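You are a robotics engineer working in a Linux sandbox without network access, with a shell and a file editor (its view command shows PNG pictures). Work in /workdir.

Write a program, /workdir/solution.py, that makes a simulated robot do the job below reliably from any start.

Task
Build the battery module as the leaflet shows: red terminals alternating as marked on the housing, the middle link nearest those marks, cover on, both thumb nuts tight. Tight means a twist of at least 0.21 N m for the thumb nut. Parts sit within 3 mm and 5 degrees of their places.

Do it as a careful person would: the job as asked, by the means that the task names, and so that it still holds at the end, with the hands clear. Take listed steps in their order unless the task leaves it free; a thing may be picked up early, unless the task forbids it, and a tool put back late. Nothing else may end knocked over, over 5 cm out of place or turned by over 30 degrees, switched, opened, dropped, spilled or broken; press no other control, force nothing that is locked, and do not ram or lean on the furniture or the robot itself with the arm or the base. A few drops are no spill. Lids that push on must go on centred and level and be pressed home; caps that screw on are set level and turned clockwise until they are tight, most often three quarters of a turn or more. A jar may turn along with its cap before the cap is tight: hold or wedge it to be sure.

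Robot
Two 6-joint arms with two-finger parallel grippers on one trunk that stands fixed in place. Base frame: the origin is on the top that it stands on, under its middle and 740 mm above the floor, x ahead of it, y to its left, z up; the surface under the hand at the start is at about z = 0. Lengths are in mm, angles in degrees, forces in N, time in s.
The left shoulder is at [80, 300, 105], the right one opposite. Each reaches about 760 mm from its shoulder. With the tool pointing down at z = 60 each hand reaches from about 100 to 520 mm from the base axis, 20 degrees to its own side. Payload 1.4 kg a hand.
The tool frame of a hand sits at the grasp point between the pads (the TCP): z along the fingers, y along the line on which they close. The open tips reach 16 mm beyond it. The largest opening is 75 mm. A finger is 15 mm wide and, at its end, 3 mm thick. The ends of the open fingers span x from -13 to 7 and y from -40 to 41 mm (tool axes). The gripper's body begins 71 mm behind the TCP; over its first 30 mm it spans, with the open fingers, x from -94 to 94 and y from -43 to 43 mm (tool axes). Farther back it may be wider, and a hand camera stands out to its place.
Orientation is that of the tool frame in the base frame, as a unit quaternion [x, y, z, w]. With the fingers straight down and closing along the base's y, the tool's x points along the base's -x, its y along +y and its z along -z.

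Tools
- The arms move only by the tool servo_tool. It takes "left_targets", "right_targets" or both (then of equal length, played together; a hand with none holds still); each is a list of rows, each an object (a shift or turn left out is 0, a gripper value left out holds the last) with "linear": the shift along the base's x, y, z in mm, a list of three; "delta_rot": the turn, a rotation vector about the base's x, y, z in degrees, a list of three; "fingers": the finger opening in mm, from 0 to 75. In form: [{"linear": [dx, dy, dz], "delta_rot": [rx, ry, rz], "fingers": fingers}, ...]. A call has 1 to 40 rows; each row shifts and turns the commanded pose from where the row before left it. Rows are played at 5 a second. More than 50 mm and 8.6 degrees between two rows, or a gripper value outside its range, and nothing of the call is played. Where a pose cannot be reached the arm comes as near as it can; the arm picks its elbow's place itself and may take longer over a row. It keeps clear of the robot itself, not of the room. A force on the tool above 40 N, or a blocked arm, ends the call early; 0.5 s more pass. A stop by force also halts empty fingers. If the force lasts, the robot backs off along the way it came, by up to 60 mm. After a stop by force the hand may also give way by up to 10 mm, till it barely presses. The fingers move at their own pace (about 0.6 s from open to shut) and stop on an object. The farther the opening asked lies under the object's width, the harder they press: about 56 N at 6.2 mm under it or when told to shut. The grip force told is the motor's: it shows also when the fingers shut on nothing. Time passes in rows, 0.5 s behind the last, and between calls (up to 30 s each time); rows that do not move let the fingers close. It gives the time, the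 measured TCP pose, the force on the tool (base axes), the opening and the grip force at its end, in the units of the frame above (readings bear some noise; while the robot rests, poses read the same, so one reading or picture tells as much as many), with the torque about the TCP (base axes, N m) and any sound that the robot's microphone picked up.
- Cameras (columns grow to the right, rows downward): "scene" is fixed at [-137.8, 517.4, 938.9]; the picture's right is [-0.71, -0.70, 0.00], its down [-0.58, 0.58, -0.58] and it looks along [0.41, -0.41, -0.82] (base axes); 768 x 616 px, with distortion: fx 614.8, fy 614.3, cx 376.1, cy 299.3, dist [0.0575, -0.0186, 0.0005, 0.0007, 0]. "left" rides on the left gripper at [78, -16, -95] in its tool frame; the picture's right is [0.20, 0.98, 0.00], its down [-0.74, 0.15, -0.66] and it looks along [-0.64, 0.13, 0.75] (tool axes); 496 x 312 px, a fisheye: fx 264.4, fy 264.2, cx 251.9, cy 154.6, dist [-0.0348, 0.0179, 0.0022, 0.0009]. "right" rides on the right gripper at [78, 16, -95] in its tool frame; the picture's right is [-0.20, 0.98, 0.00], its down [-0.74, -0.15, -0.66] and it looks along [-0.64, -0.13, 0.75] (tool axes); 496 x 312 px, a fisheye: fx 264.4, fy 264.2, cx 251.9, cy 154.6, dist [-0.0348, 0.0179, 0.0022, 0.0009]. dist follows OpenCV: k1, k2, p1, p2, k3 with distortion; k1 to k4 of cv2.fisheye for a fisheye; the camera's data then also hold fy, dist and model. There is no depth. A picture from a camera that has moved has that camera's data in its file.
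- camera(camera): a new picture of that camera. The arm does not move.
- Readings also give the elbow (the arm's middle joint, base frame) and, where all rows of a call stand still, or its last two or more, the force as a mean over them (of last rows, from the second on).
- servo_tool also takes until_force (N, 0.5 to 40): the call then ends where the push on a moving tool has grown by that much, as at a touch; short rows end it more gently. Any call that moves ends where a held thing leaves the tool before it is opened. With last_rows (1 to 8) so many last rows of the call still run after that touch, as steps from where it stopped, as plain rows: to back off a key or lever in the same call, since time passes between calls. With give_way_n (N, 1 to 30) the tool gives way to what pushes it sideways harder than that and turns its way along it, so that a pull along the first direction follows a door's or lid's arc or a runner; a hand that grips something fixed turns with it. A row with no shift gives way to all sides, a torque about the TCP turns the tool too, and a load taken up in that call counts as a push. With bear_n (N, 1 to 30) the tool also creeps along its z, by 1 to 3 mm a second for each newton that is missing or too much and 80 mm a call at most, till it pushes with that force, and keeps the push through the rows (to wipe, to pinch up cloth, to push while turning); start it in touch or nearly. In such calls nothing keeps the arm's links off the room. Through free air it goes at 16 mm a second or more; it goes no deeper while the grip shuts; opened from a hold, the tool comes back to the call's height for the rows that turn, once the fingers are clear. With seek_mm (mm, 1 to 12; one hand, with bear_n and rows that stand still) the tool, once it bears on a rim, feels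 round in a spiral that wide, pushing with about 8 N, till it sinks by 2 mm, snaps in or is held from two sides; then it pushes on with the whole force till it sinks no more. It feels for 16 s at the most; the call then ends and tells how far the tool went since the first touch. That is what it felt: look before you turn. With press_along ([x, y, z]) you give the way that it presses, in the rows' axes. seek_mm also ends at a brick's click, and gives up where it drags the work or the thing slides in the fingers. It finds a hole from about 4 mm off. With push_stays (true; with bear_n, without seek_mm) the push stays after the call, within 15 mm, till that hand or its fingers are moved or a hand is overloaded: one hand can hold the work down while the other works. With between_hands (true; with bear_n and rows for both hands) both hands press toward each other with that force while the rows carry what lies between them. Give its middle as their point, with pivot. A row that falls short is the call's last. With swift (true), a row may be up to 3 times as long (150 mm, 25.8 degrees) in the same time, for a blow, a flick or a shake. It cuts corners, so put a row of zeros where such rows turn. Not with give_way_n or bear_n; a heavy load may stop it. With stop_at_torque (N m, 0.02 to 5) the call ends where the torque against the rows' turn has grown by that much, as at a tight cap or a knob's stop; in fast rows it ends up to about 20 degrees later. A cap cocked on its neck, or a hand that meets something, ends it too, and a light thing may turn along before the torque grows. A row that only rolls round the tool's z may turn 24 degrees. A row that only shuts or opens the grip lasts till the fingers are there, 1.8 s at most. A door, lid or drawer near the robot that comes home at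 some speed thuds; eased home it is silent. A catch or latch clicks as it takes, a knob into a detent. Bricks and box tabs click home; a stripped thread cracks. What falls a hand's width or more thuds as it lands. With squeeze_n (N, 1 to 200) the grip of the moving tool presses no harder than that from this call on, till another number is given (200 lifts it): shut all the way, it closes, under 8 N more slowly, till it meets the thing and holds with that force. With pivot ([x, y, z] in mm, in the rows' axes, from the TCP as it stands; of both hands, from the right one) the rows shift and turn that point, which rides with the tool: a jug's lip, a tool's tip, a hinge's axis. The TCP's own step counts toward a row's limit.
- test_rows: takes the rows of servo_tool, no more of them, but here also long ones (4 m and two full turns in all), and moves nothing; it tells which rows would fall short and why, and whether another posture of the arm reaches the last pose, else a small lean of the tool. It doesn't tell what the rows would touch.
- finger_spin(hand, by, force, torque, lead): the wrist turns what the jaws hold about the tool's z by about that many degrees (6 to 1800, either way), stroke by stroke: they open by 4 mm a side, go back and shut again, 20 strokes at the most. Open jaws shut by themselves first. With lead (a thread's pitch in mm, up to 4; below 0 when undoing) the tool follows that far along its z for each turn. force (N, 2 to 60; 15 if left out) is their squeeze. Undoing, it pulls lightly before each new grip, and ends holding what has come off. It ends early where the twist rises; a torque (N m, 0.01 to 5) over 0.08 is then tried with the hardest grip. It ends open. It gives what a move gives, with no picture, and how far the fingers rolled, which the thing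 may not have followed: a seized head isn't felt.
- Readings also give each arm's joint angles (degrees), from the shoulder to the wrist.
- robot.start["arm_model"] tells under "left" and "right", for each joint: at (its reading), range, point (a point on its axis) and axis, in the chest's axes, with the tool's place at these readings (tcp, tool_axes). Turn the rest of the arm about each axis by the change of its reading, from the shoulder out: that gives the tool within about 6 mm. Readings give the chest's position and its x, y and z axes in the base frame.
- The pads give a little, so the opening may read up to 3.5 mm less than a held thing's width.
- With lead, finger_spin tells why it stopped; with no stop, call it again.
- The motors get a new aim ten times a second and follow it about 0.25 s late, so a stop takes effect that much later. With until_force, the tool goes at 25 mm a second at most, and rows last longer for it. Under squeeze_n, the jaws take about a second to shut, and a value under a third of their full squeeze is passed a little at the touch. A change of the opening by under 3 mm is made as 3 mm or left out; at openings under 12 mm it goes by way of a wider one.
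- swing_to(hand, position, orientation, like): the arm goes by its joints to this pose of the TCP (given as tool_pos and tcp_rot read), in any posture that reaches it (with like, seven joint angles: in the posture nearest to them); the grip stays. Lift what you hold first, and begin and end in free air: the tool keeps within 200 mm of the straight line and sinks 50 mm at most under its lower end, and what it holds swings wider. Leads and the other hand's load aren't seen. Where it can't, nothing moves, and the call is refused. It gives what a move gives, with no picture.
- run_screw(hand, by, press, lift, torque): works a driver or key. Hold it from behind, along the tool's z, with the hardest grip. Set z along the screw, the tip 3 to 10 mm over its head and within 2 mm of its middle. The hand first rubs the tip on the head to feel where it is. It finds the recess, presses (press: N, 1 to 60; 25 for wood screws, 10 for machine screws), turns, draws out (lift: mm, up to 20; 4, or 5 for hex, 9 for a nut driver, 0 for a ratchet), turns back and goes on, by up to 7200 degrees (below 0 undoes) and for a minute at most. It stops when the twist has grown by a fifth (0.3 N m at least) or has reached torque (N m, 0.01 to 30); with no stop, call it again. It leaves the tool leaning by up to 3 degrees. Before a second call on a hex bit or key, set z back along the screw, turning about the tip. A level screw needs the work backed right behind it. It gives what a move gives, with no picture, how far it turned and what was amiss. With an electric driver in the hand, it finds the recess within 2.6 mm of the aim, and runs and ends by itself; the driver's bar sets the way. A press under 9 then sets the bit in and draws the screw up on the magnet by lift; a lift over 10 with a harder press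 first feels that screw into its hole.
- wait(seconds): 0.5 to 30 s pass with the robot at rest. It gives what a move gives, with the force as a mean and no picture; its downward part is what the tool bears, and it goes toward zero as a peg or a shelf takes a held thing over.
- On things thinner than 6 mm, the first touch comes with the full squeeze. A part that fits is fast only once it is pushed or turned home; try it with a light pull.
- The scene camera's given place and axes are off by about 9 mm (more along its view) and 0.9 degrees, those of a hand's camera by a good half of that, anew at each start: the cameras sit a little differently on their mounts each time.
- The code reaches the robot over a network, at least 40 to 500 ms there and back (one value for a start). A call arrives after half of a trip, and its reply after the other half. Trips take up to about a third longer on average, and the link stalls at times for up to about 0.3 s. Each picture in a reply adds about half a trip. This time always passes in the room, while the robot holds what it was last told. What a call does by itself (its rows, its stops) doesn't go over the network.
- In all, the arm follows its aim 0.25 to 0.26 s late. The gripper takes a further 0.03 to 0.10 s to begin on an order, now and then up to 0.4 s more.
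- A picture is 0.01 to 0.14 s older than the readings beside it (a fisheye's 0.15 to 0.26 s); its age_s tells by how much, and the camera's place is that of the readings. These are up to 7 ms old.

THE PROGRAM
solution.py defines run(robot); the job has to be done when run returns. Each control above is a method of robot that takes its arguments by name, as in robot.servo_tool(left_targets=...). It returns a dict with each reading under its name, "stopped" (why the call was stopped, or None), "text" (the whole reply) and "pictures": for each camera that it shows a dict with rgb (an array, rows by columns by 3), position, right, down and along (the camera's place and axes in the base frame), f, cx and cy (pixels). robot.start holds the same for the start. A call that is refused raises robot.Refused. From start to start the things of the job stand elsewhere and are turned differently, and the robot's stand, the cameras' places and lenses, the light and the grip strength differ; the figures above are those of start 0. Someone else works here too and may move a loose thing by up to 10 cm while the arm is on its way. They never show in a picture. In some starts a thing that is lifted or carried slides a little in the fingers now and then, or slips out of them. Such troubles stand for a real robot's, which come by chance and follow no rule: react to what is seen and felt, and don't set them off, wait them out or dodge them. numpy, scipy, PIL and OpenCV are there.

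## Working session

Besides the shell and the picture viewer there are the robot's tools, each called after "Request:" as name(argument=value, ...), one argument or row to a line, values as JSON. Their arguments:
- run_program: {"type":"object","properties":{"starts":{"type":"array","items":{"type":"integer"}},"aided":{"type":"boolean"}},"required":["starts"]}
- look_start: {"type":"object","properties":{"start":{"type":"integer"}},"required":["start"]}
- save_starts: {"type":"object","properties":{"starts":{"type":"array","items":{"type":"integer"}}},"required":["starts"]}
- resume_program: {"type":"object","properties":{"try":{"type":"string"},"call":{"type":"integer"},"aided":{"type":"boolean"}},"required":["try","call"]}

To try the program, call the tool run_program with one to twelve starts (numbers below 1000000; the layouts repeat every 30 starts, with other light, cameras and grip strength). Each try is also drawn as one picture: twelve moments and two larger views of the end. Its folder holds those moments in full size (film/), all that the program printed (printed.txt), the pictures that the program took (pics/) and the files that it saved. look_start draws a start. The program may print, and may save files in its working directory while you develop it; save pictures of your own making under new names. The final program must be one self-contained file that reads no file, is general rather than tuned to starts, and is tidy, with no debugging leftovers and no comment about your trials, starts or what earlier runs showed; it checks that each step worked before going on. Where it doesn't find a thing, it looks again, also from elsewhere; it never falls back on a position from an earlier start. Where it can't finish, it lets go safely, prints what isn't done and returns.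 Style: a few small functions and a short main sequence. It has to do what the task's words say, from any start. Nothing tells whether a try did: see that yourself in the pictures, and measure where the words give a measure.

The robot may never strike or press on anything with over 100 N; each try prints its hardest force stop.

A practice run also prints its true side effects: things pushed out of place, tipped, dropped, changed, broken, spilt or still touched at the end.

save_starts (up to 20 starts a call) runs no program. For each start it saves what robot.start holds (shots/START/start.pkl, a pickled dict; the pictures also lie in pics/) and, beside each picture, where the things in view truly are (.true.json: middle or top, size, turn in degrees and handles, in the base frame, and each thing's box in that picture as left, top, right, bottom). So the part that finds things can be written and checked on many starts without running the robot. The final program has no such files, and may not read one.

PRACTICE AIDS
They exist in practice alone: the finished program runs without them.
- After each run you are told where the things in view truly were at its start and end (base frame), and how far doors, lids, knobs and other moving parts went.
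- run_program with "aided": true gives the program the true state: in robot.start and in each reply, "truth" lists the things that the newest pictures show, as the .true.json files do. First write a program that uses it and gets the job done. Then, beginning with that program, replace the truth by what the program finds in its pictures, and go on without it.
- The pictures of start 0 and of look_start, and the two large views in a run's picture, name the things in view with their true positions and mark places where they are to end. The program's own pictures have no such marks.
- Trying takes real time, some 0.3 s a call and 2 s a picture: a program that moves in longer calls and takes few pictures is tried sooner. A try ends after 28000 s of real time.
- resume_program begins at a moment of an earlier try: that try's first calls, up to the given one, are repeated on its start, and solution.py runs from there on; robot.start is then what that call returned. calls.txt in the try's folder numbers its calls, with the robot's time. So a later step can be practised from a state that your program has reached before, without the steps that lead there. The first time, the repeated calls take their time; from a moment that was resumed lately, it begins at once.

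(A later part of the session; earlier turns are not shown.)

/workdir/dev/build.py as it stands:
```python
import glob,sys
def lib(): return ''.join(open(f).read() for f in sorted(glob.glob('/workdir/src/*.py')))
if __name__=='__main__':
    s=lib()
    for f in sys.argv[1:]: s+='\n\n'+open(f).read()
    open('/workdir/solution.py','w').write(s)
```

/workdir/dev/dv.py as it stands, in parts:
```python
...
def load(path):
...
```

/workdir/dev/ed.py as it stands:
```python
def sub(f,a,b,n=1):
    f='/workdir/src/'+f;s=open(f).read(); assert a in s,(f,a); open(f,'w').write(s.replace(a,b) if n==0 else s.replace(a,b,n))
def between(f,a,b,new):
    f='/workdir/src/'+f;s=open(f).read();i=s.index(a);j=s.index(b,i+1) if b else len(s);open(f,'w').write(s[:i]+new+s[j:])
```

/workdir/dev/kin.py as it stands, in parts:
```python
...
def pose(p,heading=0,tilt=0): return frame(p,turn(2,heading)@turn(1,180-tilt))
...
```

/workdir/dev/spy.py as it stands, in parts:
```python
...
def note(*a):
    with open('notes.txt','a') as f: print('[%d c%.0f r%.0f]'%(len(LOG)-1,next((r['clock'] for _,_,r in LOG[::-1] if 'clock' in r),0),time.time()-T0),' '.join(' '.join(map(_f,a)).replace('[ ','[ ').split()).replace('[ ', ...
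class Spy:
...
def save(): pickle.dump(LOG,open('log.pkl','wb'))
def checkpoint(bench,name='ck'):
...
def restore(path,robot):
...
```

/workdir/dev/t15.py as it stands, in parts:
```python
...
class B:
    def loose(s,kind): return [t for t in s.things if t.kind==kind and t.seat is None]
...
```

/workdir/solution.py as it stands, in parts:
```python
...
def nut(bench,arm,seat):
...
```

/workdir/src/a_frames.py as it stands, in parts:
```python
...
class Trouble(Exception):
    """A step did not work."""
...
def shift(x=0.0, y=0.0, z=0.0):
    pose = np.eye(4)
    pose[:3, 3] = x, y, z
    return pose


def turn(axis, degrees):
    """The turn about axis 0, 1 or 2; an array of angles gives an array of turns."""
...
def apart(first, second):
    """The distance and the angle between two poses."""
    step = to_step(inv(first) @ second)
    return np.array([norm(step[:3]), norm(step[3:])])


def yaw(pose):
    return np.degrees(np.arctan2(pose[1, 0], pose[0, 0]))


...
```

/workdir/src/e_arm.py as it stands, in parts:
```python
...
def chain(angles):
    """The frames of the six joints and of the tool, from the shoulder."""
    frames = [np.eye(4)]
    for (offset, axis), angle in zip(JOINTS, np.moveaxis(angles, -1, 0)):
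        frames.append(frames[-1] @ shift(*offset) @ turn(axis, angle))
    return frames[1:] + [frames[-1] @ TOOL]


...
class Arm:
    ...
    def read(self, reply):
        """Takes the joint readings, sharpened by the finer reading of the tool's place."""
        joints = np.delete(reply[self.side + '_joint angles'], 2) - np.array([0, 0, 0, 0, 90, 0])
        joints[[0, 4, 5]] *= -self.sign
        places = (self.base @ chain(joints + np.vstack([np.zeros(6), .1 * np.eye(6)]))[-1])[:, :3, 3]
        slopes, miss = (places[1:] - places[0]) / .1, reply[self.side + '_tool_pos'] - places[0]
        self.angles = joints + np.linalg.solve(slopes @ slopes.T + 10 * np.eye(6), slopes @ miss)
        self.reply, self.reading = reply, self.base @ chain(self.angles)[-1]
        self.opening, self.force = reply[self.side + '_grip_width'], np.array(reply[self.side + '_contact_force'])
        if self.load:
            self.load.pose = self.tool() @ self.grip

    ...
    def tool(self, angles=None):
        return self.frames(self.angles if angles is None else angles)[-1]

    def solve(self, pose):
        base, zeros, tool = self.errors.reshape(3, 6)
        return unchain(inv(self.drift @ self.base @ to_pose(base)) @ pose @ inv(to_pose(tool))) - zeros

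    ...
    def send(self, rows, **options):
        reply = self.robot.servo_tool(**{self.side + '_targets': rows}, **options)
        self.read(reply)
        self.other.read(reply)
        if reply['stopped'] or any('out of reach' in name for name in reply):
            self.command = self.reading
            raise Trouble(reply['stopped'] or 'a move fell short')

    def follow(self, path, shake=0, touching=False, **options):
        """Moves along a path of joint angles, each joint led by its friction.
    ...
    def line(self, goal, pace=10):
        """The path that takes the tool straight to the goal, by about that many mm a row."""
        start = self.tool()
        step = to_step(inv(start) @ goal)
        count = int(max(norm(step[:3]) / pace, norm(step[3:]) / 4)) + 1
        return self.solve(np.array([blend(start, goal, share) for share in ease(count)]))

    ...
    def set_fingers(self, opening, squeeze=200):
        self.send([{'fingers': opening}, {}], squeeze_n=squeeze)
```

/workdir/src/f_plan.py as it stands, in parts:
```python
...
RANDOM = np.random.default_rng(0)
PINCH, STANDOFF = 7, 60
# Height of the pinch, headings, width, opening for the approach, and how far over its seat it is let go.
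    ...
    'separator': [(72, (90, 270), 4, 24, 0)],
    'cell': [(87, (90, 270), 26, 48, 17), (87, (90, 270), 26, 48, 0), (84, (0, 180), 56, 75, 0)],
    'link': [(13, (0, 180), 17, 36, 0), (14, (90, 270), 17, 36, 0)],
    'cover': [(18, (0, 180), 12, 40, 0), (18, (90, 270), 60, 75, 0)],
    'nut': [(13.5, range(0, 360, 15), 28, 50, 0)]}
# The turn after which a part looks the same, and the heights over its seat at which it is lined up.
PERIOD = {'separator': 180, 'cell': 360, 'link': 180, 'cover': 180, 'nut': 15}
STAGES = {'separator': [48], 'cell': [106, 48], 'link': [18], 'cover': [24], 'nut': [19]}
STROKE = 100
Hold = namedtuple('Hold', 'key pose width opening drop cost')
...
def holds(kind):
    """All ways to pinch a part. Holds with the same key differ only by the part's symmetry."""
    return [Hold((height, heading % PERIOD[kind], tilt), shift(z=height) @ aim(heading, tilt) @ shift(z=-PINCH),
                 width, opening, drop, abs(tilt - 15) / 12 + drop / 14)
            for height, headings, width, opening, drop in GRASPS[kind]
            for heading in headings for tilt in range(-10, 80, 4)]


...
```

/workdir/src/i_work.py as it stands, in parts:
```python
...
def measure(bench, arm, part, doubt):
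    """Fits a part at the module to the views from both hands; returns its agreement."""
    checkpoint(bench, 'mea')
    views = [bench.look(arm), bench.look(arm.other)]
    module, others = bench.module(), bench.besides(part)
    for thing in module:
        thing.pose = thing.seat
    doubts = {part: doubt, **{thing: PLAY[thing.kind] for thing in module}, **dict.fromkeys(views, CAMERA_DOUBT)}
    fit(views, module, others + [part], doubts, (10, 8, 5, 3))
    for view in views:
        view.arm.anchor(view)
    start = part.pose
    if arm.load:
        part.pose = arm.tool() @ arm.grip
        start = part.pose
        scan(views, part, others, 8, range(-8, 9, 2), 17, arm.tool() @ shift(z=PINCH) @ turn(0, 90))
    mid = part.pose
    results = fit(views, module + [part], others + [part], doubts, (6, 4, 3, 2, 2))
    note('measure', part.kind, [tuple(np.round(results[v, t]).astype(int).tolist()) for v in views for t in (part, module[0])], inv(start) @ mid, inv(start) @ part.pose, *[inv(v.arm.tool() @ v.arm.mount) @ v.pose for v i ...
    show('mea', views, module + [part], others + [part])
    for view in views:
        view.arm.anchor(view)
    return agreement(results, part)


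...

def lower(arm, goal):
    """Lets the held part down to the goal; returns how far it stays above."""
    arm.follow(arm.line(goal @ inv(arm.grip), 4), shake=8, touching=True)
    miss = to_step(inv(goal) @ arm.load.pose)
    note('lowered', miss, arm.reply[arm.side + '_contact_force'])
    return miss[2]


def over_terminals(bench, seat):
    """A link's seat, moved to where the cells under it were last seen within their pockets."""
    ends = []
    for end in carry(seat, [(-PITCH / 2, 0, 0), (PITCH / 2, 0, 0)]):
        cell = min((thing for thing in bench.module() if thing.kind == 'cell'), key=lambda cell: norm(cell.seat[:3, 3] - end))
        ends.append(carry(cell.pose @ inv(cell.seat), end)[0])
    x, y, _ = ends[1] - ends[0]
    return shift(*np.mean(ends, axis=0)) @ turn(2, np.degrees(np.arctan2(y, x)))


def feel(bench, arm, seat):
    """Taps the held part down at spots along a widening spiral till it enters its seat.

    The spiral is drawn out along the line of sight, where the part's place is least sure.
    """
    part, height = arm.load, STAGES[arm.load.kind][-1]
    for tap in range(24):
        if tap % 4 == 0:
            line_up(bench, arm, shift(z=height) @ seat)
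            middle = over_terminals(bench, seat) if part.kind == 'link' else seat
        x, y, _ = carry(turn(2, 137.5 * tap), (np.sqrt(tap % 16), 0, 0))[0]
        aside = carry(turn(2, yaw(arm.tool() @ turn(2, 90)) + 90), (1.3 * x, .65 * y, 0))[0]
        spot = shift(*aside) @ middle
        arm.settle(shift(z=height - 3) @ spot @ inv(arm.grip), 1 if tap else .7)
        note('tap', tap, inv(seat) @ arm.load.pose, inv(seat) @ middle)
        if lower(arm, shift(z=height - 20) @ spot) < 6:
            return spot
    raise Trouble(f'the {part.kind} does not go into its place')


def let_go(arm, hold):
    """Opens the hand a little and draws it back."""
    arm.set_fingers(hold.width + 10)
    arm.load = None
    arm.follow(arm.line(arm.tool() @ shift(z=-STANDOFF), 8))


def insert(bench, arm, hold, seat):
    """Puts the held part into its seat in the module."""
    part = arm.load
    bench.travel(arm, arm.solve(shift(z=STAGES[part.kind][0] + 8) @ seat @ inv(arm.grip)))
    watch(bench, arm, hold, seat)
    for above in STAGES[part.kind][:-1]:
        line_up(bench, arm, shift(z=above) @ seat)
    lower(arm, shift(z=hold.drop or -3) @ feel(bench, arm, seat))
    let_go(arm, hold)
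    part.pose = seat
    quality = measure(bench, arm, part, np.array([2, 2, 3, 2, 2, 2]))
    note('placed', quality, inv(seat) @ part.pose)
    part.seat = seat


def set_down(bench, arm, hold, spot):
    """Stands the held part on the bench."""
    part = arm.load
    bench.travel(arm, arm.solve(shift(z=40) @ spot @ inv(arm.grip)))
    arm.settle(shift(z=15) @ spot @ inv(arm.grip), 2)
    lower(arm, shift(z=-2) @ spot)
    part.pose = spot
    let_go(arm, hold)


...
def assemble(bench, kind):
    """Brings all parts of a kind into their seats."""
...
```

```bash
cd /workdir; cut -c1-230 runs/016_start26/notes.txt | sed -n '20,200p' | sed 's/\[\]//g'
```

```text
[42 c832 r125] lowered [-1.36 -0.03 3.02 -0.27 0.42 -0.17] [0.5, -0.9, -0.3]
[43 c835 r129] lowered [-0.66 -1.01 3.93 -0.33 0.48 -0.02] [4.2, -2.8, 2.0]
[47 c839 r134] measure link [(36, 50), (64, 82), (27, 38), (193, 248)] [0 0 0 0 0 -0.] [0.9 -1.2 0.9 -0.5 0.3 -0.5] [0 0.3 0.1 0.1 0 0 ] [0 0 0 0 0 -0.]
[47 c839 r135] placed 0.66 [0.9 -1.2 0.9 -0.5 0.3 -0.5]
[47 c839 r135] checkpoint
[47 c839 r135] MOVE cover left (18,90,30) 0 -5.43 [241.3 85.6 0 0 0 81.9] [373.5 -9.5 132.5 0 0 89.5] True
[51 c852 r142] locate cover (115.93,211) [-2.5 -1.2 0 0 0 0.2] [0 -0.2 0.1 0.2 -0.1 -0.3]
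[53 c856 r145] locate cover (129.41,226) [-0.2 0 0 0 0 0.2] [0 -0.3 0.2 0.1 0 -0.1]
[56 c865 r151] gripped 59.40 55.00 [0.3 -0.1 -0.4 0.1 0.1 0.1]
[63 c883 r172] measure cover [(100, 220), (40, 70), (52, 96), (136, 187)] [0 2.5 0.2 8 0 0 ] [0.3 0.6 0.4 0.6 0.1 -0.2] [0.4 0.2 -0.6 0 -0.2 0 ] [0.3 1.7 0.3 0.3 0 0.1]
[63 c883 r172] miss [-0.83 0.52 -3.19 1.15 0.17 -0.4 ]
[67 c900 r187] tap 0 [-0.5 0.2 21.7 -0.2 0.2 -0.1] [0 0 0 0 0 0.]
[68 c903 r190] lowered [-0.18 0.04 -0.93 0.04 -0.16 0.07] [0.8, -1.1, -1.4]
[69 c906 r194] lowered [-0.72 -0.11 2.81 -0.39 0.17 0.02] [5.7, -5.6, 3.2]
[73 c910 r200] measure cover [(124, 212), (19, 55), (66, 130), (126, 184)] [0 0 0 0 0 0.] [0.1 -0.5 -0.3 -1.3 0 0.1] [0.1 0.9 -0.6 0.1 0 -0.1] [0.5 0.2 0.2 0 -0.1 0 ]
[73 c910 r200] placed 0.54 [0.1 -0.5 -0.3 -1.3 0 0.1]
[73 c910 r200] checkpoint
[73 c910 r202] MOVE right (13.50,0,26) -5.93 [195.6 -150 0 0 0 -0.2] [372.6 -112 137.5 0 0 -15.5]
[77 c927 r214] locate nut (27.54,41) [0.1 0.2 0 0 0 -0.9] [0 -0.1 0.1 0 0 0 ]
[79 c931 r217] locate nut (37.12,48) [0.9 -0.6 0 0 0 0.4] [0 -0.2 0.1 0 0 0 ]
[82 c940 r223] gripped 26.60 54.80 [-0.1 -0.5 0.1 -0.1 0 0.1]
[87 c952 r239] measure nut [(35, 44), (160, 183), (8, 10), (226, 303)] [0 -0.9 0 -4 0 0 ] [-0.1 -0.7 0.5 -0.6 -0.3 0 ] [0.2 -0.1 -0.2 0 0 0 ] [0.5 0 -0.2 0 -0.1 0 ]
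[87 c952 r239] miss [0.09 -1.92 -4.55 -1.37 0.26 -0.03]
[87 c952 r239] checkpoint
[90 c961 r248] hover [-0.3 -0.3 15.5 0 -0.1 0.1] F [0.1, 0.6, -1.7] M [-0.02, 0.01, -0.01] 26.60 54.40 [([373.0, -102.0, 161.0], -23.0, 1)] 
[91 c964 r253] lowered [-0.2 -1.11 4.06 0.07 -0.26 -0.1 ] [1.3, 0.7, 0.8]
[92 c964 r254] down [-0.2 -1.1 6.1 0.1 -0.3 -0.1] F [1.3, 0.7, 0.8] M [-0.11, 0.14, 0.06] 26.60 54.80 [([373.0, -103.0, 151.0], -23.0, 0)] 
[94 c971 r266] turned 0 [-0.9 0.6 6.1 0 0.1 -99.3] F [2.9, 2.6, 3.0] M [-0.11, 0.07, 0.05] 26.50 54.80 [([373.0, -103.0, 151.0], -123.0, 0)] 
[96 c974 r271] pulled [-0.6 0 6.8 -1.3 0 -100 ] F [0.5, -0.2, -4.2] M [0.16, -0.38, 0.06] 26.50 54.30 [([373.0, -103.0, 151.0], -125.0, 0)] 
[99 c978 r277] opened [-0.8 0.4 6.3 -0.3 0.1 -99.7] F [0.3, 0.7, -1.0] M [-0.05, -0.03, -0.01] 44.40 0.10 [([373.0, -103.0, 151.0], -124.0, 0)] 
[101 c988 r281] shut [-0.6 1.3 10.3 0.7 -0.2 -0.2] F [0.3, 0.0, 1.2] M [-0.04, 0.03, -0.02] 25.50 15.70 
[103 c994 r293] turned 1 [0.4 0.9 10 0.8 -0.2 -99.2] F [2.2, 0.9, 3.9] M [-0.13, 0.15, 0.08] 25.40 15.10 [([373.0, -103.0, 151.0], 136.0, 0)] 
[105 c997 r298] pulled [0.9 0.3 10.8 -0.8 -0.4 -99.7] F [2.5, 3.5, 0.6] M [-0.01, -0.02, 0.06] 25.40 14.80 [([373.0, -103.0, 151.0], 135.0, 0)] 
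[108 c1001 r305] opened [0.9 0.4 10.1 0.4 -0.3 -99.7] F [0.0, -0.7, 1.6] M [0.0, -0.01, -0.02] 44.40 0.10 [([373.0, -103.0, 151.0], 134.0, 0)] 
[110 c1011 r311] shut [-0.6 0.4 6.7 0 0 -0.1] F [1.0, 0.9, 0.2] M [-0.04, -0.04, -0.08] 26.40 15.80 
[112 c1017 r323] turned 2 [-0.3 0.3 6.2 0 0.2 -99.4] F [1.7, 2.2, 2.0] M [-0.06, 0.05, 0.02] 25.50 15.70 [([373.0, -103.0, 150.0], 43.0, 0)] 
[114 c1019 r325] opened [-0.3 1.3 6.4 0.2 0.1 -99.3] F [3.9, 2.9, 3.1] M [0.0, 0.01, 0.03] 44.50 0.10 [([373.0, -103.0, 150.0], 42.0, 0)] 
[116 c1028 r330] shut [-0.2 0.1 5.3 -0.2 0 0.2] F [0.0, 0.3, 0.2] M [-0.03, 0.06, -0.05] 26.80 14.40 
[118 c1035 r340] turned 3 [0.8 0.5 5.2 0 0.1 -99.7] F [2.7, 1.5, 1.3] M [-0.09, 0.0, 0.0] 25.90 14.40 [([373.0, -103.0, 150.0], -50.0, 0)] 
[120 c1036 r342] opened [0.6 0.5 5.2 0 0.1 -99.6] F [2.3, 1.7, 1.1] M [0.03, -0.03, 0.05] 43.90 0.10 [([373.0, -103.0, 150.0], -50.0, 0)] 
[122 c1046 r348] shut [-0.4 -0.3 4.6 0 0.3 0 ] F [4.9, 2.2, 1.2] M [-0.06, 0.07, -0.04] 26.90 15.10 
[124 c1052 r358] turned 4 [-0.7 0.3 4.6 -0.2 0.2 -99.6] F [3.4, 3.5, 3.9] M [-0.03, 0.06, -0.01] 26.90 14.60 [([373.0, -103.0, 150.0], -149.0, 0)] 
[126 c1054 r360] opened [-0.8 0.4 4.5 -0.2 0.2 -99.6] F [0.6, 0.6, 0.0] M [-0.02, -0.05, 0.02] 43.90 0.10 [([373.0, -103.0, 150.0], -149.0, 0)] 
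[128 c1063 r366] shut [-0.4 0.5 6.4 0.2 -0.2 0 ] F [1.3, 1.5, 1.4] M [-0.05, 0.0, -0.04] 27.30 15.10 
[130 c1070 r375] turned 5 [0 0.5 5.8 0.3 0 -99.4] F [0.8, 0.8, 1.5] M [-0.14, 0.06, 0.01] 27.30 14.80 [([373.0, -103.0, 150.0], 113.0, 0)] 
[132 c1071 r377] opened [0.1 0.3 5.7 0.2 0 -99.6] F [-1.8, -1.2, 0.4] M [0.0, -0.08, 0.06] 44.30 0.00 [([373.0, -103.0, 150.0], 113.0, 0)] 
[134 c1081 r382] shut [-0.6 0.9 5.4 0.1 -0.1 0.2] F [3.0, 0.7, 1.2] M [-0.04, -0.02, 0.02] 27.10 14.70 
[136 c1087 r393] turned 6 [0 0.6 4.8 0.3 0.2 -99.6] F [0.3, 0.5, 2.0] M [0.05, -0.01, 0.02] 26.90 14.60 [([373.0, -103.0, 149.0], 12.0, 0)] 
[138 c1089 r395] opened [0 0.6 4.8 0.3 0.2 -99.6] F [-0.6, -0.6, 0.9] M [0.03, -0.02, 0.04] 44.00 0.10 [([373.0, -103.0, 149.0], 12.0, 0)] 
[140 c1098 r401] shut [-0.9 0.3 3.3 -0.1 0.1 0.1] F [0.7, 0.4, 1.3] M [0.05, -0.02, -0.04] 26.20 14.50 
[142 c1105 r412] turned 7 [0.2 0.3 3.2 0 0.2 -99.6] F [1.8, 1.7, 1.1] M [-0.13, 0.13, -0.01] 26.00 15.00 [([373.0, -103.0, 149.0], -89.0, 0)] 
[144 c1106 r414] opened [0.1 0.3 3.2 0 0.2 -99.6] F [2.7, 2.6, 1.4] M [0.02, -0.03, 0.04] 44.00 0.10 [([373.0, -103.0, 149.0], -89.0, 0)] 
[146 c1116 r419] shut [-0.8 -0.4 3.5 0 0.1 -0.1] F [0.7, 0.2, 0.7] M [-0.02, -0.04, -0.12] 26.30 14.30 
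[148 c1122 r428] turned 8 [0.4 0 3.1 0 -0.1 -99.4] F [2.2, 2.9, 2.5] M [-0.18, 0.1, -0.06] 25.60 15.10 [([373.0, -103.0, 149.0], 178.0, 0)] 
[150 c1124 r430] opened [0.5 -0.1 3.1 0 0 -99.5] F [1.4, 2.2, 0.2] M [-0.04, 0.0, -0.03] 43.60 0.00 [([373.0, -103.0, 149.0], 178.0, 0)] 
[152 c1133 r436] shut [-0.5 -0.7 3.2 -0.1 0 0.1] F [-1.7, -0.2, 0.4] M [0.03, -0.04, -0.04] 26.70 15.20 
[154 c1140 r446] turned 9 [-1.4 0.5 2.6 -0.1 0.2 -99.5] F [1.4, 1.1, 1.7] M [-0.16, 0.07, -0.04] 26.40 14.50 [([373.0, -103.0, 148.0], 81.0, 0)] 
[156 c1141 r448] opened [-1.4 0.5 2.6 -0.1 0.2 -99.5] F [1.5, 1.6, 1.1] M [-0.01, 0.01, -0.04] 44.40 0.10 [([373.0, -103.0, 148.0], 81.0, 0)] 
[158 c1151 r454] shut [-0.4 0.4 3.3 0.1 0 0.1] F [1.6, 0.5, 0.7] M [-0.08, 0.03, -0.03] 27.20 14.40 
[160 c1157 r465] turned 10 [0 0.4 2.8 -0.3 0 -99.6] F [0.9, 2.3, 1.6] M [-0.05, 0.0, -0.03] 27.10 16.10 [([373.0, -103.0, 148.0], -17.0, 0)] 
[162 c1159 r467] opened [-0.2 0.6 2.8 -0.3 0 -99.6] F [2.1, 2.0, 2.7] M [-0.03, -0.03, -0.01] 44.10 0.10 [([373.0, -103.0, 148.0], -17.0, 0)] 
[164 c1168 r473] shut [-0.5 0.3 2.3 0 0 0 ] F [0.9, 0.0, -0.3] M [0.0, -0.02, -0.04] 27.30 14.70 
[166 c1175 r482] turned 11 [-0.8 0.8 2.2 -0.2 0.1 -99.4] F [3.1, 1.4, 3.8] M [-0.11, 0.19, -0.01] 27.30 14.40 [([373.0, -103.0, 148.0], -116.0, 0)] 
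[168 c1176 r484] opened [-0.6 0.7 2.2 -0.2 0.1 -99.5] F [0.5, 0.7, -0.3] M [-0.06, 0.04, 0.07] 44.30 0.00 [([373.0, -103.0, 148.0], -116.0, 0)] 
[170 c1186 r490] shut [-0.9 0.6 2.5 0 0.1 0.1] F [1.6, 0.5, 1.0] M [-0.02, 0.06, -0.09] 26.80 14.70 
[172 c1193 r499] turned 12 [0.1 0 2.1 -0.1 0.1 -99.7] F [1.6, 2.1, 2.5] M [-0.07, -0.01, 0.01] 26.60 15.60 [([373.0, -103.0, 148.0], 142.0, 0)] 
[174 c1194 r500] opened [-0.6 0.8 2.2 -0.1 0.1 -99.6] F [2.6, 2.7, 1.0] M [0.0, 0.02, 0.02] 43.60 0.10 [([373.0, -103.0, 148.0], 142.0, 0)] 
[176 c1204 r508] shut [-0.7 -0.2 2.5 0 0.1 -0.1] F [0.9, 1.6, -1.0] M [-0.02, -0.03, -0.09] 25.60 15.10 
[178 c1210 r517] turned 13 [-1 0.8 2.3 -0.1 0.2 -99.4] F [2.6, 0.8, 3.1] M [-0.09, 0.07, 0.02] 25.60 15.70 [([373.0, -103.0, 147.0], 43.0, 0)] 
[180 c1212 r519] opened [-1 0.8 2.2 -0.2 0.2 -99.4] F [1.6, 1.2, 1.2] M [-0.05, 0.01, 0.07] 43.60 0.00 [([373.0, -103.0, 147.0], 43.0, 0)] 
[182 c1221 r526] shut [-1.1 -0.4 1.4 -0.1 0.1 0.1] F [-0.9, -0.1, -0.4] M [0.07, -0.06, -0.04] 26.60 15.50 
[184 c1228 r537] turned 14 [-1.4 0.4 1.3 -0.8 0.3 -99.6] F [3.0, 2.6, 2.5] M [-0.03, 0.05, -0.01] 26.20 15.50 [([373.0, -103.0, 147.0], -53.0, 0)] 
[186 c1229 r539] opened [-1.4 0.4 1.4 -0.8 0.3 -99.6] F [3.1, 2.4, 2.4] M [-0.04, 0.0, 0.02] 44.20 0.00 [([373.0, -103.0, 147.0], -53.0, 0)] 
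[188 c1239 r545] shut [-0.7 0.6 2.5 0.1 0 0 ] F [-0.7, 0.0, 0.4] M [-0.03, 0.08, -0.02] 27.10 14.90 
[190 c1245 r556] turned 15 [0.3 0.1 2.2 0 0 -99.4] F [3.9, 3.2, 3.8] M [-0.19, 0.18, 0.04] 26.90 14.50 [([373.0, -103.0, 147.0], -150.0, 0)] 
[192 c1247 r558] opened [0.1 0.4 2 0 0.1 -99.5] F [-0.2, 0.7, 0.9] M [-0.04, -0.07, 0.08] 44.00 0.00 [([373.0, -103.0, 147.0], -150.0, 0)] 
[194 c1256 r564] shut [-1.1 1.6 1.2 -0.1 0.3 0.1] F [2.6, 0.4, 1.3] M [-0.05, 0.17, 0.01] 27.30 15.20 
[194 c1256 r564] checkpoint
```

```bash
cd /workdir/dev; cat > e1.py <<'E'
from ed import *
between('f_plan.py',"# The turn after which","STROKE =","""# The turn after which a part looks the same.
PERIOD = {'separator': 180, 'cell': 360, 'link': 180, 'cover': 180, 'nut': 15}
# The heights over its seat at which a part is lined up, and the height below which it has entered.
STAGES = {'separator': [47], 'cell': [106, 47], 'link': [18], 'cover': [24], 'nut': [19]}
ENTERED = {'separator': 32, 'cell': 32, 'link': 5, 'cover': 9, 'nut': 9.3}
""")
sub('i_work.py','''at spots along a widening spiral till it enters its seat.''','''at spots along a widening spiral; yields those at which it enters its seat.''')
sub('i_work.py',"""        if lower(arm, shift(z=height - 20) @ spot) < 6:
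            return spot
""","""        if lower(arm, spot, height - 20) < ENTERED[part.kind]:
            yield spot
""")
between('i_work.py',"def lower(","def over_terminals(",'''def lower(arm, place, height):
    """Takes the held part toward that height over a place; returns the height at which it stays."""
    arm.follow(arm.line(shift(z=height) @ place @ inv(arm.grip), 4), shake=8, touching=True)
    note('lowered', height, inv(place) @ arm.load.pose, arm.force)
    return arm.load.pose[2, 3] - place[2, 3]


''')
sub('i_work.py',"    lower(arm, shift(z=hold.drop or -3) @ feel(bench, arm, seat))","""    if part.kind == 'nut':
        tighten(arm, hold, start_thread(bench, arm, seat))
    else:
        lower(arm, next(feel(bench, arm, seat)), hold.drop or -3)""")
sub('i_work.py',"lower(arm, shift(z=-2) @ spot)","lower(arm, spot, -2)")
sub('i_work.py',"def let_go(",'''def stroke(arm, place, back=False):
    """Turns the hand clockwise, or back again, about the axis of a nut at this place."""
    angles = -STROKE * np.linspace(0, 1, 15)[::-1 if back else 1]
    arm.follow(arm.solve(place @ turn(2, angles) @ inv(arm.grip)), shake=6 * back, touching=True)


def start_thread(bench, arm, seat):
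    """Sets the held nut on its stud and turns it till it resists a pull; returns its place."""
    for spot in feel(bench, arm, seat):
        height = arm.load.pose[2, 3] - spot[2, 3]
        stroke(arm, shift(z=height - 3) @ spot)
        if lower(arm, spot @ turn(2, -STROKE), height + 11) < height + 5:
            lower(arm, spot @ turn(2, -STROKE), height)
            return shift(z=height) @ spot


def twist(arm):
    """The torque in N m with which the hand presses clockwise, as a mean over a few still rows."""
    arm.send([{}] * 3)
    return arm.reply[arm.side + '_moment'][2]


def tighten(arm, hold, start):
    """Runs the nut down stroke by stroke. The grip is so light that it slips before the thread can strip."""
    for count in range(1, 36):
        place = shift(z=-min(count * STROKE / 360 * THREAD, 6)) @ start
        arm.set_fingers(hold.width + 14)
        stroke(arm, place, back=True)
        arm.set_fingers(0, 20)
        stroke(arm, place)
        note('stroke', count, inv(place) @ arm.load.pose, arm.reply[arm.side + '_moment'], arm.opening)
        if arm.reply[arm.side + '_moment'][2] > .3:
            return
    raise Trouble('the nut does not get tight')


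def let_go(''')
sub('f_plan.py',"STROKE = 100","STROKE, THREAD = 100, 1")
E
python3 e1.py; cat > x5.py <<'E'
def tell(bench,arm,seat,what,pic=True):
    r=arm.reply;tr=''
    if pic:
        t=bench.robot.camera(camera=arm.other.side).get('truth',[])
        tr=[(x['centre'][2],x['yaw']) for x in t if 'nut' in x['name'] and x['centre'][2]>100]
    note(what,inv(seat)@arm.tool()@arm.grip,'M',r[arm.side+'_moment'],arm.opening,r[arm.side+'_grasp_force'],tr,[(k,v) for k,v in r.items() if k not in bench.robot.first and k not in('text','pictures','truth') and 'allow' not in k and 'mean f' not in k])
    return tr
def run(robot):
    robot=Spy(robot)
    try:
        bench=restore('/workdir/runs/016_start26/ck194.pkl',robot)
        seat,hold=pickle.load(open('/workdir/runs/016_start26/move.pkl','rb'));hold=Hold(*hold)
        arm=bench.arms[1];nut=min(bench.loose('nut'),key=lambda t:apart(t.pose,seat)[0])
        place=shift(z=1)@seat;last=-150;sq=[10,10,15,15,20,20,30,30,40];s=15
        for k in range(22):
            stroke(arm,place);y=tell(bench,arm,seat,'turned sq %d'%s)[0][1]
            arm.send([{}]*3);tell(bench,arm,seat,'still',False)
            went=(last-y)%360;last=y
            if went<80 or went>300:
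                arm.follow([arm.solve(place@turn(2,-STROKE)@inv(arm.grip))]*2,shake=6,touching=True);tell(bench,arm,seat,'shaken',False)
                if not sq: break
                s=sq.pop(0)
            arm.set_fingers(42);stroke(arm,place,True);arm.set_fingers(0,s)
        let_go(arm,hold);nut.pose=nut.seat=seat
        checkpoint(bench)
        assemble(bench,'nut')
    except Trouble as e: print('TROUBLE',e);note('TROUBLE',e)
    finally:
        save();print('real',time.time()-T0)
E
python3 build.py spy.py x5.py; tail -1 ../runs/016_start26/calls.txt
```

```text
461 1256.2 s servo_tool
```

Request:
resume_program(
  try="016_start26",
  call=461,
  aided=true,
)

```text
start 26: the program ran to its end; ended at 1475 s after 93 calls; force stops 0; side effects: mod nut1 is still touched; picture: runs/017_start26/film.png
truly, at the start (base frame, mm): small cell middle [416.0, 249.0, 54.0], turned -88.0 degrees; small cell middle [98.0, 23.0, 54.0], turned 179.0 degrees; small cell middle [98.0, 163.0, 54.0], turned 160.0 degrees; small cell middle [600.0, 291.0, 54.0], turned -2.0 degrees; cell separator middle [475.0, -240.0, 55.0], turned -108.0 degrees; cell link middle [186.0, -79.0, 9.0], turned 178.0 degrees; cell separator middle [462.0, -280.0, 55.0], turned -108.0 degrees; cell link middle [293.0, -206.0, 9.0], turned 100.0 degrees; cell separator middle [449.0, -319.0, 55.0], turned -108.0 degrees; cell link middle [316.0, -281.0, 9.0], turned 123.0 degrees; module cover middle [239.0, 93.0, 13.0], turned 83.0 degrees; thumb nut middle [341.0, 237.0, 8.0], turned -8.0 degrees; thumb nut middle [197.0, -141.0, 8.0], turned -8.0 degrees; slotted holder middle [462.0, -280.0, 17.0], turned -108.0 degrees; module housing middle [373.0,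 0.0, 77.0], turned -90.0 degrees; leaflet middle [631.0, -7.0, 133.0], turned -91.0 degrees
truly, at the end (base frame, mm): small cell middle [373.0, -19.0, 70.0], turned -90.0 degrees; small cell middle [373.0, -57.0, 70.0], turned 90.0 degrees; small cell middle [373.0, 19.0, 70.0], turned 90.0 degrees; small cell middle [374.0, 57.0, 70.0], turned -90.0 degrees; cell separator middle [373.0, 37.0, 63.0], turned -90.0 degrees; cell link middle [389.0, -37.0, 123.0], turned -90.0 degrees; cell separator middle [372.0, -38.0, 63.0], turned -90.0 degrees; cell link middle [390.0, 38.0, 123.0], turned 89.0 degrees; cell separator middle [373.0, -1.0, 63.0], turned -90.0 degrees; cell link middle [358.0, -1.0, 123.0], turned -89.0 degrees; module cover middle [373.0, 0.0, 145.0], turned 90.0 degrees; thumb nut middle [341.0, 237.0, 8.0], turned -8.0 degrees; thumb nut middle [373.0, -103.0, 145.0], turned -57.0 degrees; module housing middle [373.0, 0.0, 77.0], turned -90.0 degrees; slotted holder middle [462.0, -280.0, 17.0], turned -108.0 degrees; leaflet middle [631.0, -7.0, 133.0], turned -91.0 degrees
TROUBLE stopped in row 12 (right hand): the held thing left the tool; the commanded pose is now the measured one
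real 754.9060039520264
```

```bash
cd /workdir; cut -c1-230 runs/017_start26/notes.txt | sed 's/\[\]//g'; cd dev; python3 - <<'E'
import pickle
L=pickle.load(open('/workdir/runs/017_start26/log.pkl','rb'))
print(L[-1][2]['text'])
E
```

```text
[2 c1260 r490] turned sq 15 [0 0.9 0.9 -0.3 0.1 -99.2] M [-0.05, 0.09, 0.1] 27.30 15.20 [(147.0, 111.0)] 
[3 c1262 r492] still [0.1 1 0.8 -0.3 0.1 -99.5] M [-0.02, 0.06, 0.13] 27.30 14.80 
[8 c1274 r507] turned sq 15 [-0.7 1.1 1.5 -0.5 0.2 -99 ] M [-0.03, 0.12, 0.09] 26.90 13.50 [(146.0, 11.0)] 
[9 c1276 r509] still [-0.6 1.1 1.5 -0.4 0.2 -99.4] M [-0.04, 0.1, 0.15] 26.90 12.80 
[14 c1289 r525] turned sq 15 [-0.8 1.3 1.8 0 0 -99.4] M [-0.05, 0.16, 0.12] 25.50 15.30 [(146.0, -91.0)] 
[15 c1290 r527] still [-0.9 1.2 1.8 0 0 -99.5] M [0.03, 0.05, 0.1] 25.50 14.80 
[20 c1303 r543] turned sq 15 [1.2 0.9 2 0 -0.2 -99.2] M [-0.03, 0.08, 0.1] 25.50 12.70 [(146.0, 178.0)] 
[21 c1304 r545] still [1.3 0.9 2 0.1 -0.3 -99.7] M [-0.04, 0.08, 0.09] 25.40 12.50 
[26 c1317 r559] turned sq 15 [-0.8 1 0.5 -0.2 0.4 -99.4] M [0.11, 0.02, 0.09] 26.50 11.20 [(145.0, 81.0)] 
[27 c1318 r561] still [-0.8 1.2 0.5 -0.2 0.3 -99.9] M [0.14, 0.01, 0.09] 26.50 11.20 
[32 c1331 r575] turned sq 15 [-1.4 1.1 1.1 -0.5 0.1 -99 ] M [0.02, 0.06, 0.13] 27.30 13.90 [(145.0, -18.0)] 
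[33 c1332 r577] still [-1.4 1.1 1.1 -0.4 0.1 -99.3] M [-0.03, 0.05, 0.07] 27.20 13.60 
[38 c1345 r591] turned sq 15 [-3.8 1.3 1.8 -0.7 0.2 -98.2] M [0.0, 0.1, 0.38] 25.50 14.00 [(145.0, -45.0)] 
[39 c1346 r594] still [-3.8 1.2 1.8 -0.6 0.2 -98.5] M [-0.08, 0.15, 0.25] 25.50 15.20 
[40 c1349 r597] shaken [-2.4 0.2 2.1 -0.5 0.3 -99 ] M [-0.06, -0.02, 0.13] 25.50 14.20 
[45 c1361 r612] turned sq 10 [-4.7 1.2 2.4 -0.6 0.7 -98.8] M [0.11, -0.04, 0.23] 25.70 8.50 [(145.0, -45.0)] 
[46 c1363 r614] still [-4.7 1.2 2.4 -0.6 0.7 -98.9] M [0.0, 0.07, 0.14] 25.70 8.00 
[47 c1365 r618] shaken [-3.6 0.5 2.6 -0.5 0.7 -99.1] M [0.04, 0.07, 0.06] 25.70 7.70 
[52 c1378 r631] turned sq 10 [-5.2 1.4 2.3 -0.3 0.9 -98.9] M [0.03, 0.1, 0.21] 25.70 7.00 [(145.0, -46.0)] 
[53 c1379 r634] still [-5.1 1.5 2.3 -0.3 0.9 -99 ] M [0.05, -0.03, 0.21] 25.70 7.10 
[54 c1382 r638] shaken [-4.1 0.4 2.6 -0.5 0.9 -99.2] M [-0.01, 0.11, 0.11] 25.70 7.40 
[59 c1394 r651] turned sq 15 [-4.7 1.2 2 -0.6 0.7 -98.7] M [0.09, 0.01, 0.24] 25.60 12.30 [(145.0, -47.0)] 
[60 c1396 r654] still [-4.6 1.3 1.9 -0.6 0.6 -98.8] M [0.07, -0.01, 0.21] 25.60 11.80 
[61 c1398 r659] shaken [-3 -0.1 2.3 -0.5 0.6 -99.1] M [-0.04, -0.01, 0.05] 25.60 11.70 
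[66 c1411 r673] turned sq 15 [-6.7 1.4 2.1 -0.6 1.3 -98.9] M [0.13, 0.04, 0.2] 25.60 14.00 [(145.0, -47.0)] 
[67 c1412 r676] still [-6.6 1.4 2.1 -0.5 1.3 -99 ] M [0.12, -0.02, 0.18] 25.50 13.90 
[68 c1414 r681] shaken [-5.5 0.4 2.4 -0.5 1.3 -99.2] M [-0.05, 0.03, 0.03] 25.50 12.60 
[73 c1427 r695] turned sq 20 [-3.8 1.5 1.7 0.2 1 -99.7] M [0.13, 0.02, 0.07] 25.70 19.80 [(145.0, -50.0)] 
[74 c1428 r697] still [-3.8 1.4 1.7 0.1 1 -99.8] M [0.17, 0.03, 0.1] 25.60 19.60 
[75 c1431 r702] shaken [-3.2 0.7 1.9 0.1 1 -100 ] M [-0.08, 0.05, -0.03] 25.60 19.50 
[80 c1444 r715] turned sq 20 [-4.7 1.2 1.9 0 1.1 -99.4] M [0.07, 0.0, 0.11] 25.90 18.60 [(145.0, -51.0)] 
[81 c1445 r718] still [-4.7 1.3 1.8 0 1.1 -99.5] M [0.01, 0.01, 0.05] 25.70 18.50 
[82 c1448 r723] shaken [-3.7 0.5 2.2 0 1.2 -99.8] M [-0.01, -0.01, 0.0] 25.70 18.30 
[87 c1460 r735] turned sq 30 [-4.6 1.3 1.6 -0.1 1.1 -99.2] M [0.02, 0.03, 0.14] 26.40 26.50 [(145.0, -56.0)] 
[88 c1461 r738] still [-4.6 1.3 1.6 0 1.1 -99.3] M [0.11, 0.04, 0.16] 26.40 27.20 
[89 c1464 r743] shaken [-3.6 0.3 2 -0.1 1.1 -99.5] M [-0.14, 0.04, -0.03] 26.30 27.20 
[93 c1475 r755] TROUBLE stopped in row 12 (right hand): the held thing left the tool; the commanded pose is now the measured one
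clock: 1475.2
left_tool_pos: [311.1, 13.1, 192.8]
left_tcp_rot: [-0.212, 0.894, -0.369, 0.142]
left_contact_force: [0.0, -0.1, -0.2]
left_moment: [0.01, 0.0, -0.02]
left_grip_width: 70.4
left_grasp_force: 0.0
left_joint angles: [36.9, -10.5, 0.0, 114.5, 31.0, 76.5, 69.2]
left_elbow: [37.1, 316.9, 365.1]
right_tool_pos: [384.9, -102.1, 172.1]
right_tcp_rot: [-0.004, 0.962, 0.022, 0.271]
right_contact_force: [0.2, 0.0, -0.5]
right_moment: [-0.06, 0.04, 0.02]
right_grip_width: 0.0
right_grasp_force: 42.5
right_joint angles: [34.6, 6.6, 0.0, 89.1, 56.2, 105.1, 30.4]
right_elbow: [102.0, -271.0, 367.0]
right joints allow a turn about the tool's z of: [90.0, -150.0]
chest position: [0.0, -0.0, 104.9]
chest axes: [[1.0, 0.0, 0.0], [0.0, 1.0, 0.0], [0.0, 0.0, 1.0]]
stopped in row 12 (right hand): the held thing left the tool; the commanded pose is now the measured one
```

```bash
cd /workdir/dev; cat > e1.py <<'E'
from ed import *
sub('f_plan.py',"PINCH, STANDOFF = 7, 60","PINCH, STANDOFF = shift(-3, 0, 7), 60")
sub('f_plan.py',"@ shift(z=-PINCH),","@ inv(PINCH),")
sub('i_work.py',"arm.tool() @ shift(z=PINCH) @","arm.tool() @ PINCH @")
sub('f_plan.py',"[(13, (0, 180), 17, 36, 0), (14, (90, 270), 17, 36, 0)]","[(14, (0, 180), 17, 36, 0), (15, (90, 270), 17, 36, 0)]")
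sub('f_plan.py',"[(18, (0, 180), 12, 40, 0), (18, (90, 270), 60, 75, 0)]","[(19, (0, 180), 12, 40, 0), (19, (90, 270), 60, 75, 0)]")
sub('f_plan.py',"[(13.5, range(0, 360, 15), 28,","[(15, range(0, 360, 15), 27.5,")
sub('f_plan.py',"[(87, (90, 270), 26, 48, 17), (87, (90, 270), 26, 48, 0), (84,","[(89, (90, 270), 26, 48, 17), (89, (90, 270), 26, 48, 0), (85,")
sub('e_arm.py',"        self.reply, self.reading = reply, self.base @ chain(self.angles)[-1]\n","        self.reply, self.reading = reply, self.base @ chain(self.angles)[-1]\n        self.twist = reply[self.side + '_moment'][2]\n")
between('i_work.py',"def stroke(","def start_thread(",'''def stroke(arm, place, first, last, **options):
    """Turns the hand from one clockwise angle to another about the axis of a nut at this place."""
    angles = np.linspace(first, last, int(abs(last - first) / 7.2) + 2)
    arm.follow(arm.solve(place @ turn(2, -angles) @ inv(arm.grip)), touching=True, **options)


''')
sub('i_work.py',"stroke(arm, shift(z=height - 3) @ spot)","stroke(arm, shift(z=height - 3) @ spot, 0, STROKE)")
between('i_work.py',"def twist(","def let_go(",'''def tighten(arm, hold, start):
    """Runs the nut down with a light grip till it seats, then turns it tight in small steps with a hard one."""
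    friction, seated = [.1], False
    for count in range(1, 40):
        place = shift(z=-min(count * STROKE / 360 * THREAD, 6)) @ start
        arm.set_fingers(hold.width + 14)
        stroke(arm, place, -yaw(inv(place) @ arm.load.pose), 0, shake=6)
        arm.set_fingers(0, 200 if seated else 20)
        if seated:
            for angle in range(0, STROKE - 2, 3):
                stroke(arm, place, angle, angle + 3)
                note('step', angle, inv(place) @ arm.load.pose, arm.twist, arm.opening)
                if arm.twist - np.median(friction) > TIGHT:
                    return arm.twist - np.median(friction)
            seated = False
        else:
            try:
                stroke(arm, place, 0, STROKE, stop_at_torque=.1)
                friction.append(arm.twist)
            except Trouble as e:
                note('stop', e)
                seated = True
            note('stroke', count, inv(place) @ arm.load.pose, arm.twist, arm.opening)
    raise Trouble('the nut does not get tight')


''')
sub('f_plan.py',"STROKE, THREAD = 100, 1","# A nut's turn per stroke, its pitch, and the torque in N m that it is given.\nSTROKE, THREAD, TIGHT = 100, 1, .35")
E
python3 e1.py; cat > x5.py <<'E'
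def tell(bench,arm,seat,what,pic=True):
    r=arm.reply;tr=''
    if pic:
        t=bench.robot.camera(camera=arm.other.side).get('truth',[])
        tr=[(x['centre'][2],x['yaw']) for x in t if 'nut' in x['name'] and x['centre'][2]>100]
    note(what,inv(seat)@arm.tool()@arm.grip,'M',r[arm.side+'_moment'],arm.opening,r[arm.side+'_grasp_force'],tr,[(k,v) for k,v in r.items() if k not in bench.robot.first and k not in('text','pictures','truth') and 'allow' not in k and 'mean f' not in k])
    return tr
def run(robot):
    robot=Spy(robot)
    try:
        bench=restore('/workdir/runs/016_start26/ck194.pkl',robot)
        seat,hold=pickle.load(open('/workdir/runs/016_start26/move.pkl','rb'));hold=Hold(*hold)
        arm=bench.arms[1];nut=min(bench.loose('nut'),key=lambda t:apart(t.pose,seat)[0])
        arm.grip=shift(-3,0,1)@arm.grip;arm.load=nut;nut.pose=arm.tool()@arm.grip
        start=shift(z=1.7)@seat
        global THREAD
        THREAD=.3
        note('TIGHT',tighten(arm,hold,start));THREAD=1
        tell(bench,arm,seat,'tight')
        a=-yaw(inv(seat)@nut.pose)+2
        for k in range(12):
            stroke(arm,shift(z=1)@seat,a,a+3);a+=3;tell(bench,arm,seat,'more')
            if a>97: break
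        let_go(arm,hold);nut.pose=nut.seat=seat
        checkpoint(bench)
        assemble(bench,'nut')
    except Trouble as e: print('TROUBLE',e);note('TROUBLE',e)
    finally:
        save();print('real',time.time()-T0)
E
python3 build.py spy.py x5.py
```

```text
(no output)
```

Request:
resume_program(
  try="016_start26",
  call=461,
  aided=true,
)

```text
start 26: the program ran to its end; ended at 1832 s after 227 calls; force stops 0; side effects: none; picture: runs/018_start26/film.png
truly, at the start (base frame, mm): small cell middle [416.0, 249.0, 54.0], turned -88.0 degrees; small cell middle [98.0, 23.0, 54.0], turned 179.0 degrees; small cell middle [98.0, 163.0, 54.0], turned 160.0 degrees; small cell middle [600.0, 291.0, 54.0], turned -2.0 degrees; cell separator middle [475.0, -240.0, 55.0], turned -108.0 degrees; cell link middle [186.0, -79.0, 9.0], turned 178.0 degrees; cell separator middle [462.0, -280.0, 55.0], turned -108.0 degrees; cell link middle [293.0, -206.0, 9.0], turned 100.0 degrees; cell separator middle [449.0, -319.0, 55.0], turned -108.0 degrees; cell link middle [316.0, -281.0, 9.0], turned 123.0 degrees; module cover middle [239.0, 93.0, 13.0], turned 83.0 degrees; thumb nut middle [341.0, 237.0, 8.0], turned -8.0 degrees; thumb nut middle [197.0, -141.0, 8.0], turned -8.0 degrees; slotted holder middle [462.0, -280.0, 17.0], turned -108.0 degrees; module housing middle [373.0, 0.0, 77.0], turned -90.0 degrees; leaflet middle [631.0, -7.0, 133.0], turned -91.0 degrees
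truly, at the end (base frame, mm): small cell middle [374.0, -19.0, 70.0], turned -90.0 degrees; small cell middle [373.0, -57.0, 70.0], turned 90.0 degrees; small cell middle [374.0, 19.0, 70.0], turned 90.0 degrees; small cell middle [374.0, 57.0, 70.0], turned -90.0 degrees; cell separator middle [374.0, 37.0, 63.0], turned -90.0 degrees; cell link middle [389.0, -37.0, 123.0], turned -90.0 degrees; cell separator middle [373.0, -38.0, 63.0], turned -90.0 degrees; cell link middle [391.0, 38.0, 123.0], turned 89.0 degrees; cell separator middle [373.0, -1.0, 63.0], turned -90.0 degrees; cell link middle [358.0, -1.0, 123.0], turned -89.0 degrees; module cover middle [374.0, 0.0, 145.0], turned 90.0 degrees; thumb nut middle [373.0, 103.0, 145.0], turned 30.0 degrees; thumb nut middle [373.0, -103.0, 145.0], turned -75.0 degrees; module housing middle [373.0, 0.0, 77.0], turned -90.0 degrees; slotted holder middle [462.0, -280.0, 17.0], turned -108.0 degrees; leaflet middle [631.0, -7.0, 133.0], turned -91.0 degrees
real 690.7044293880463
```

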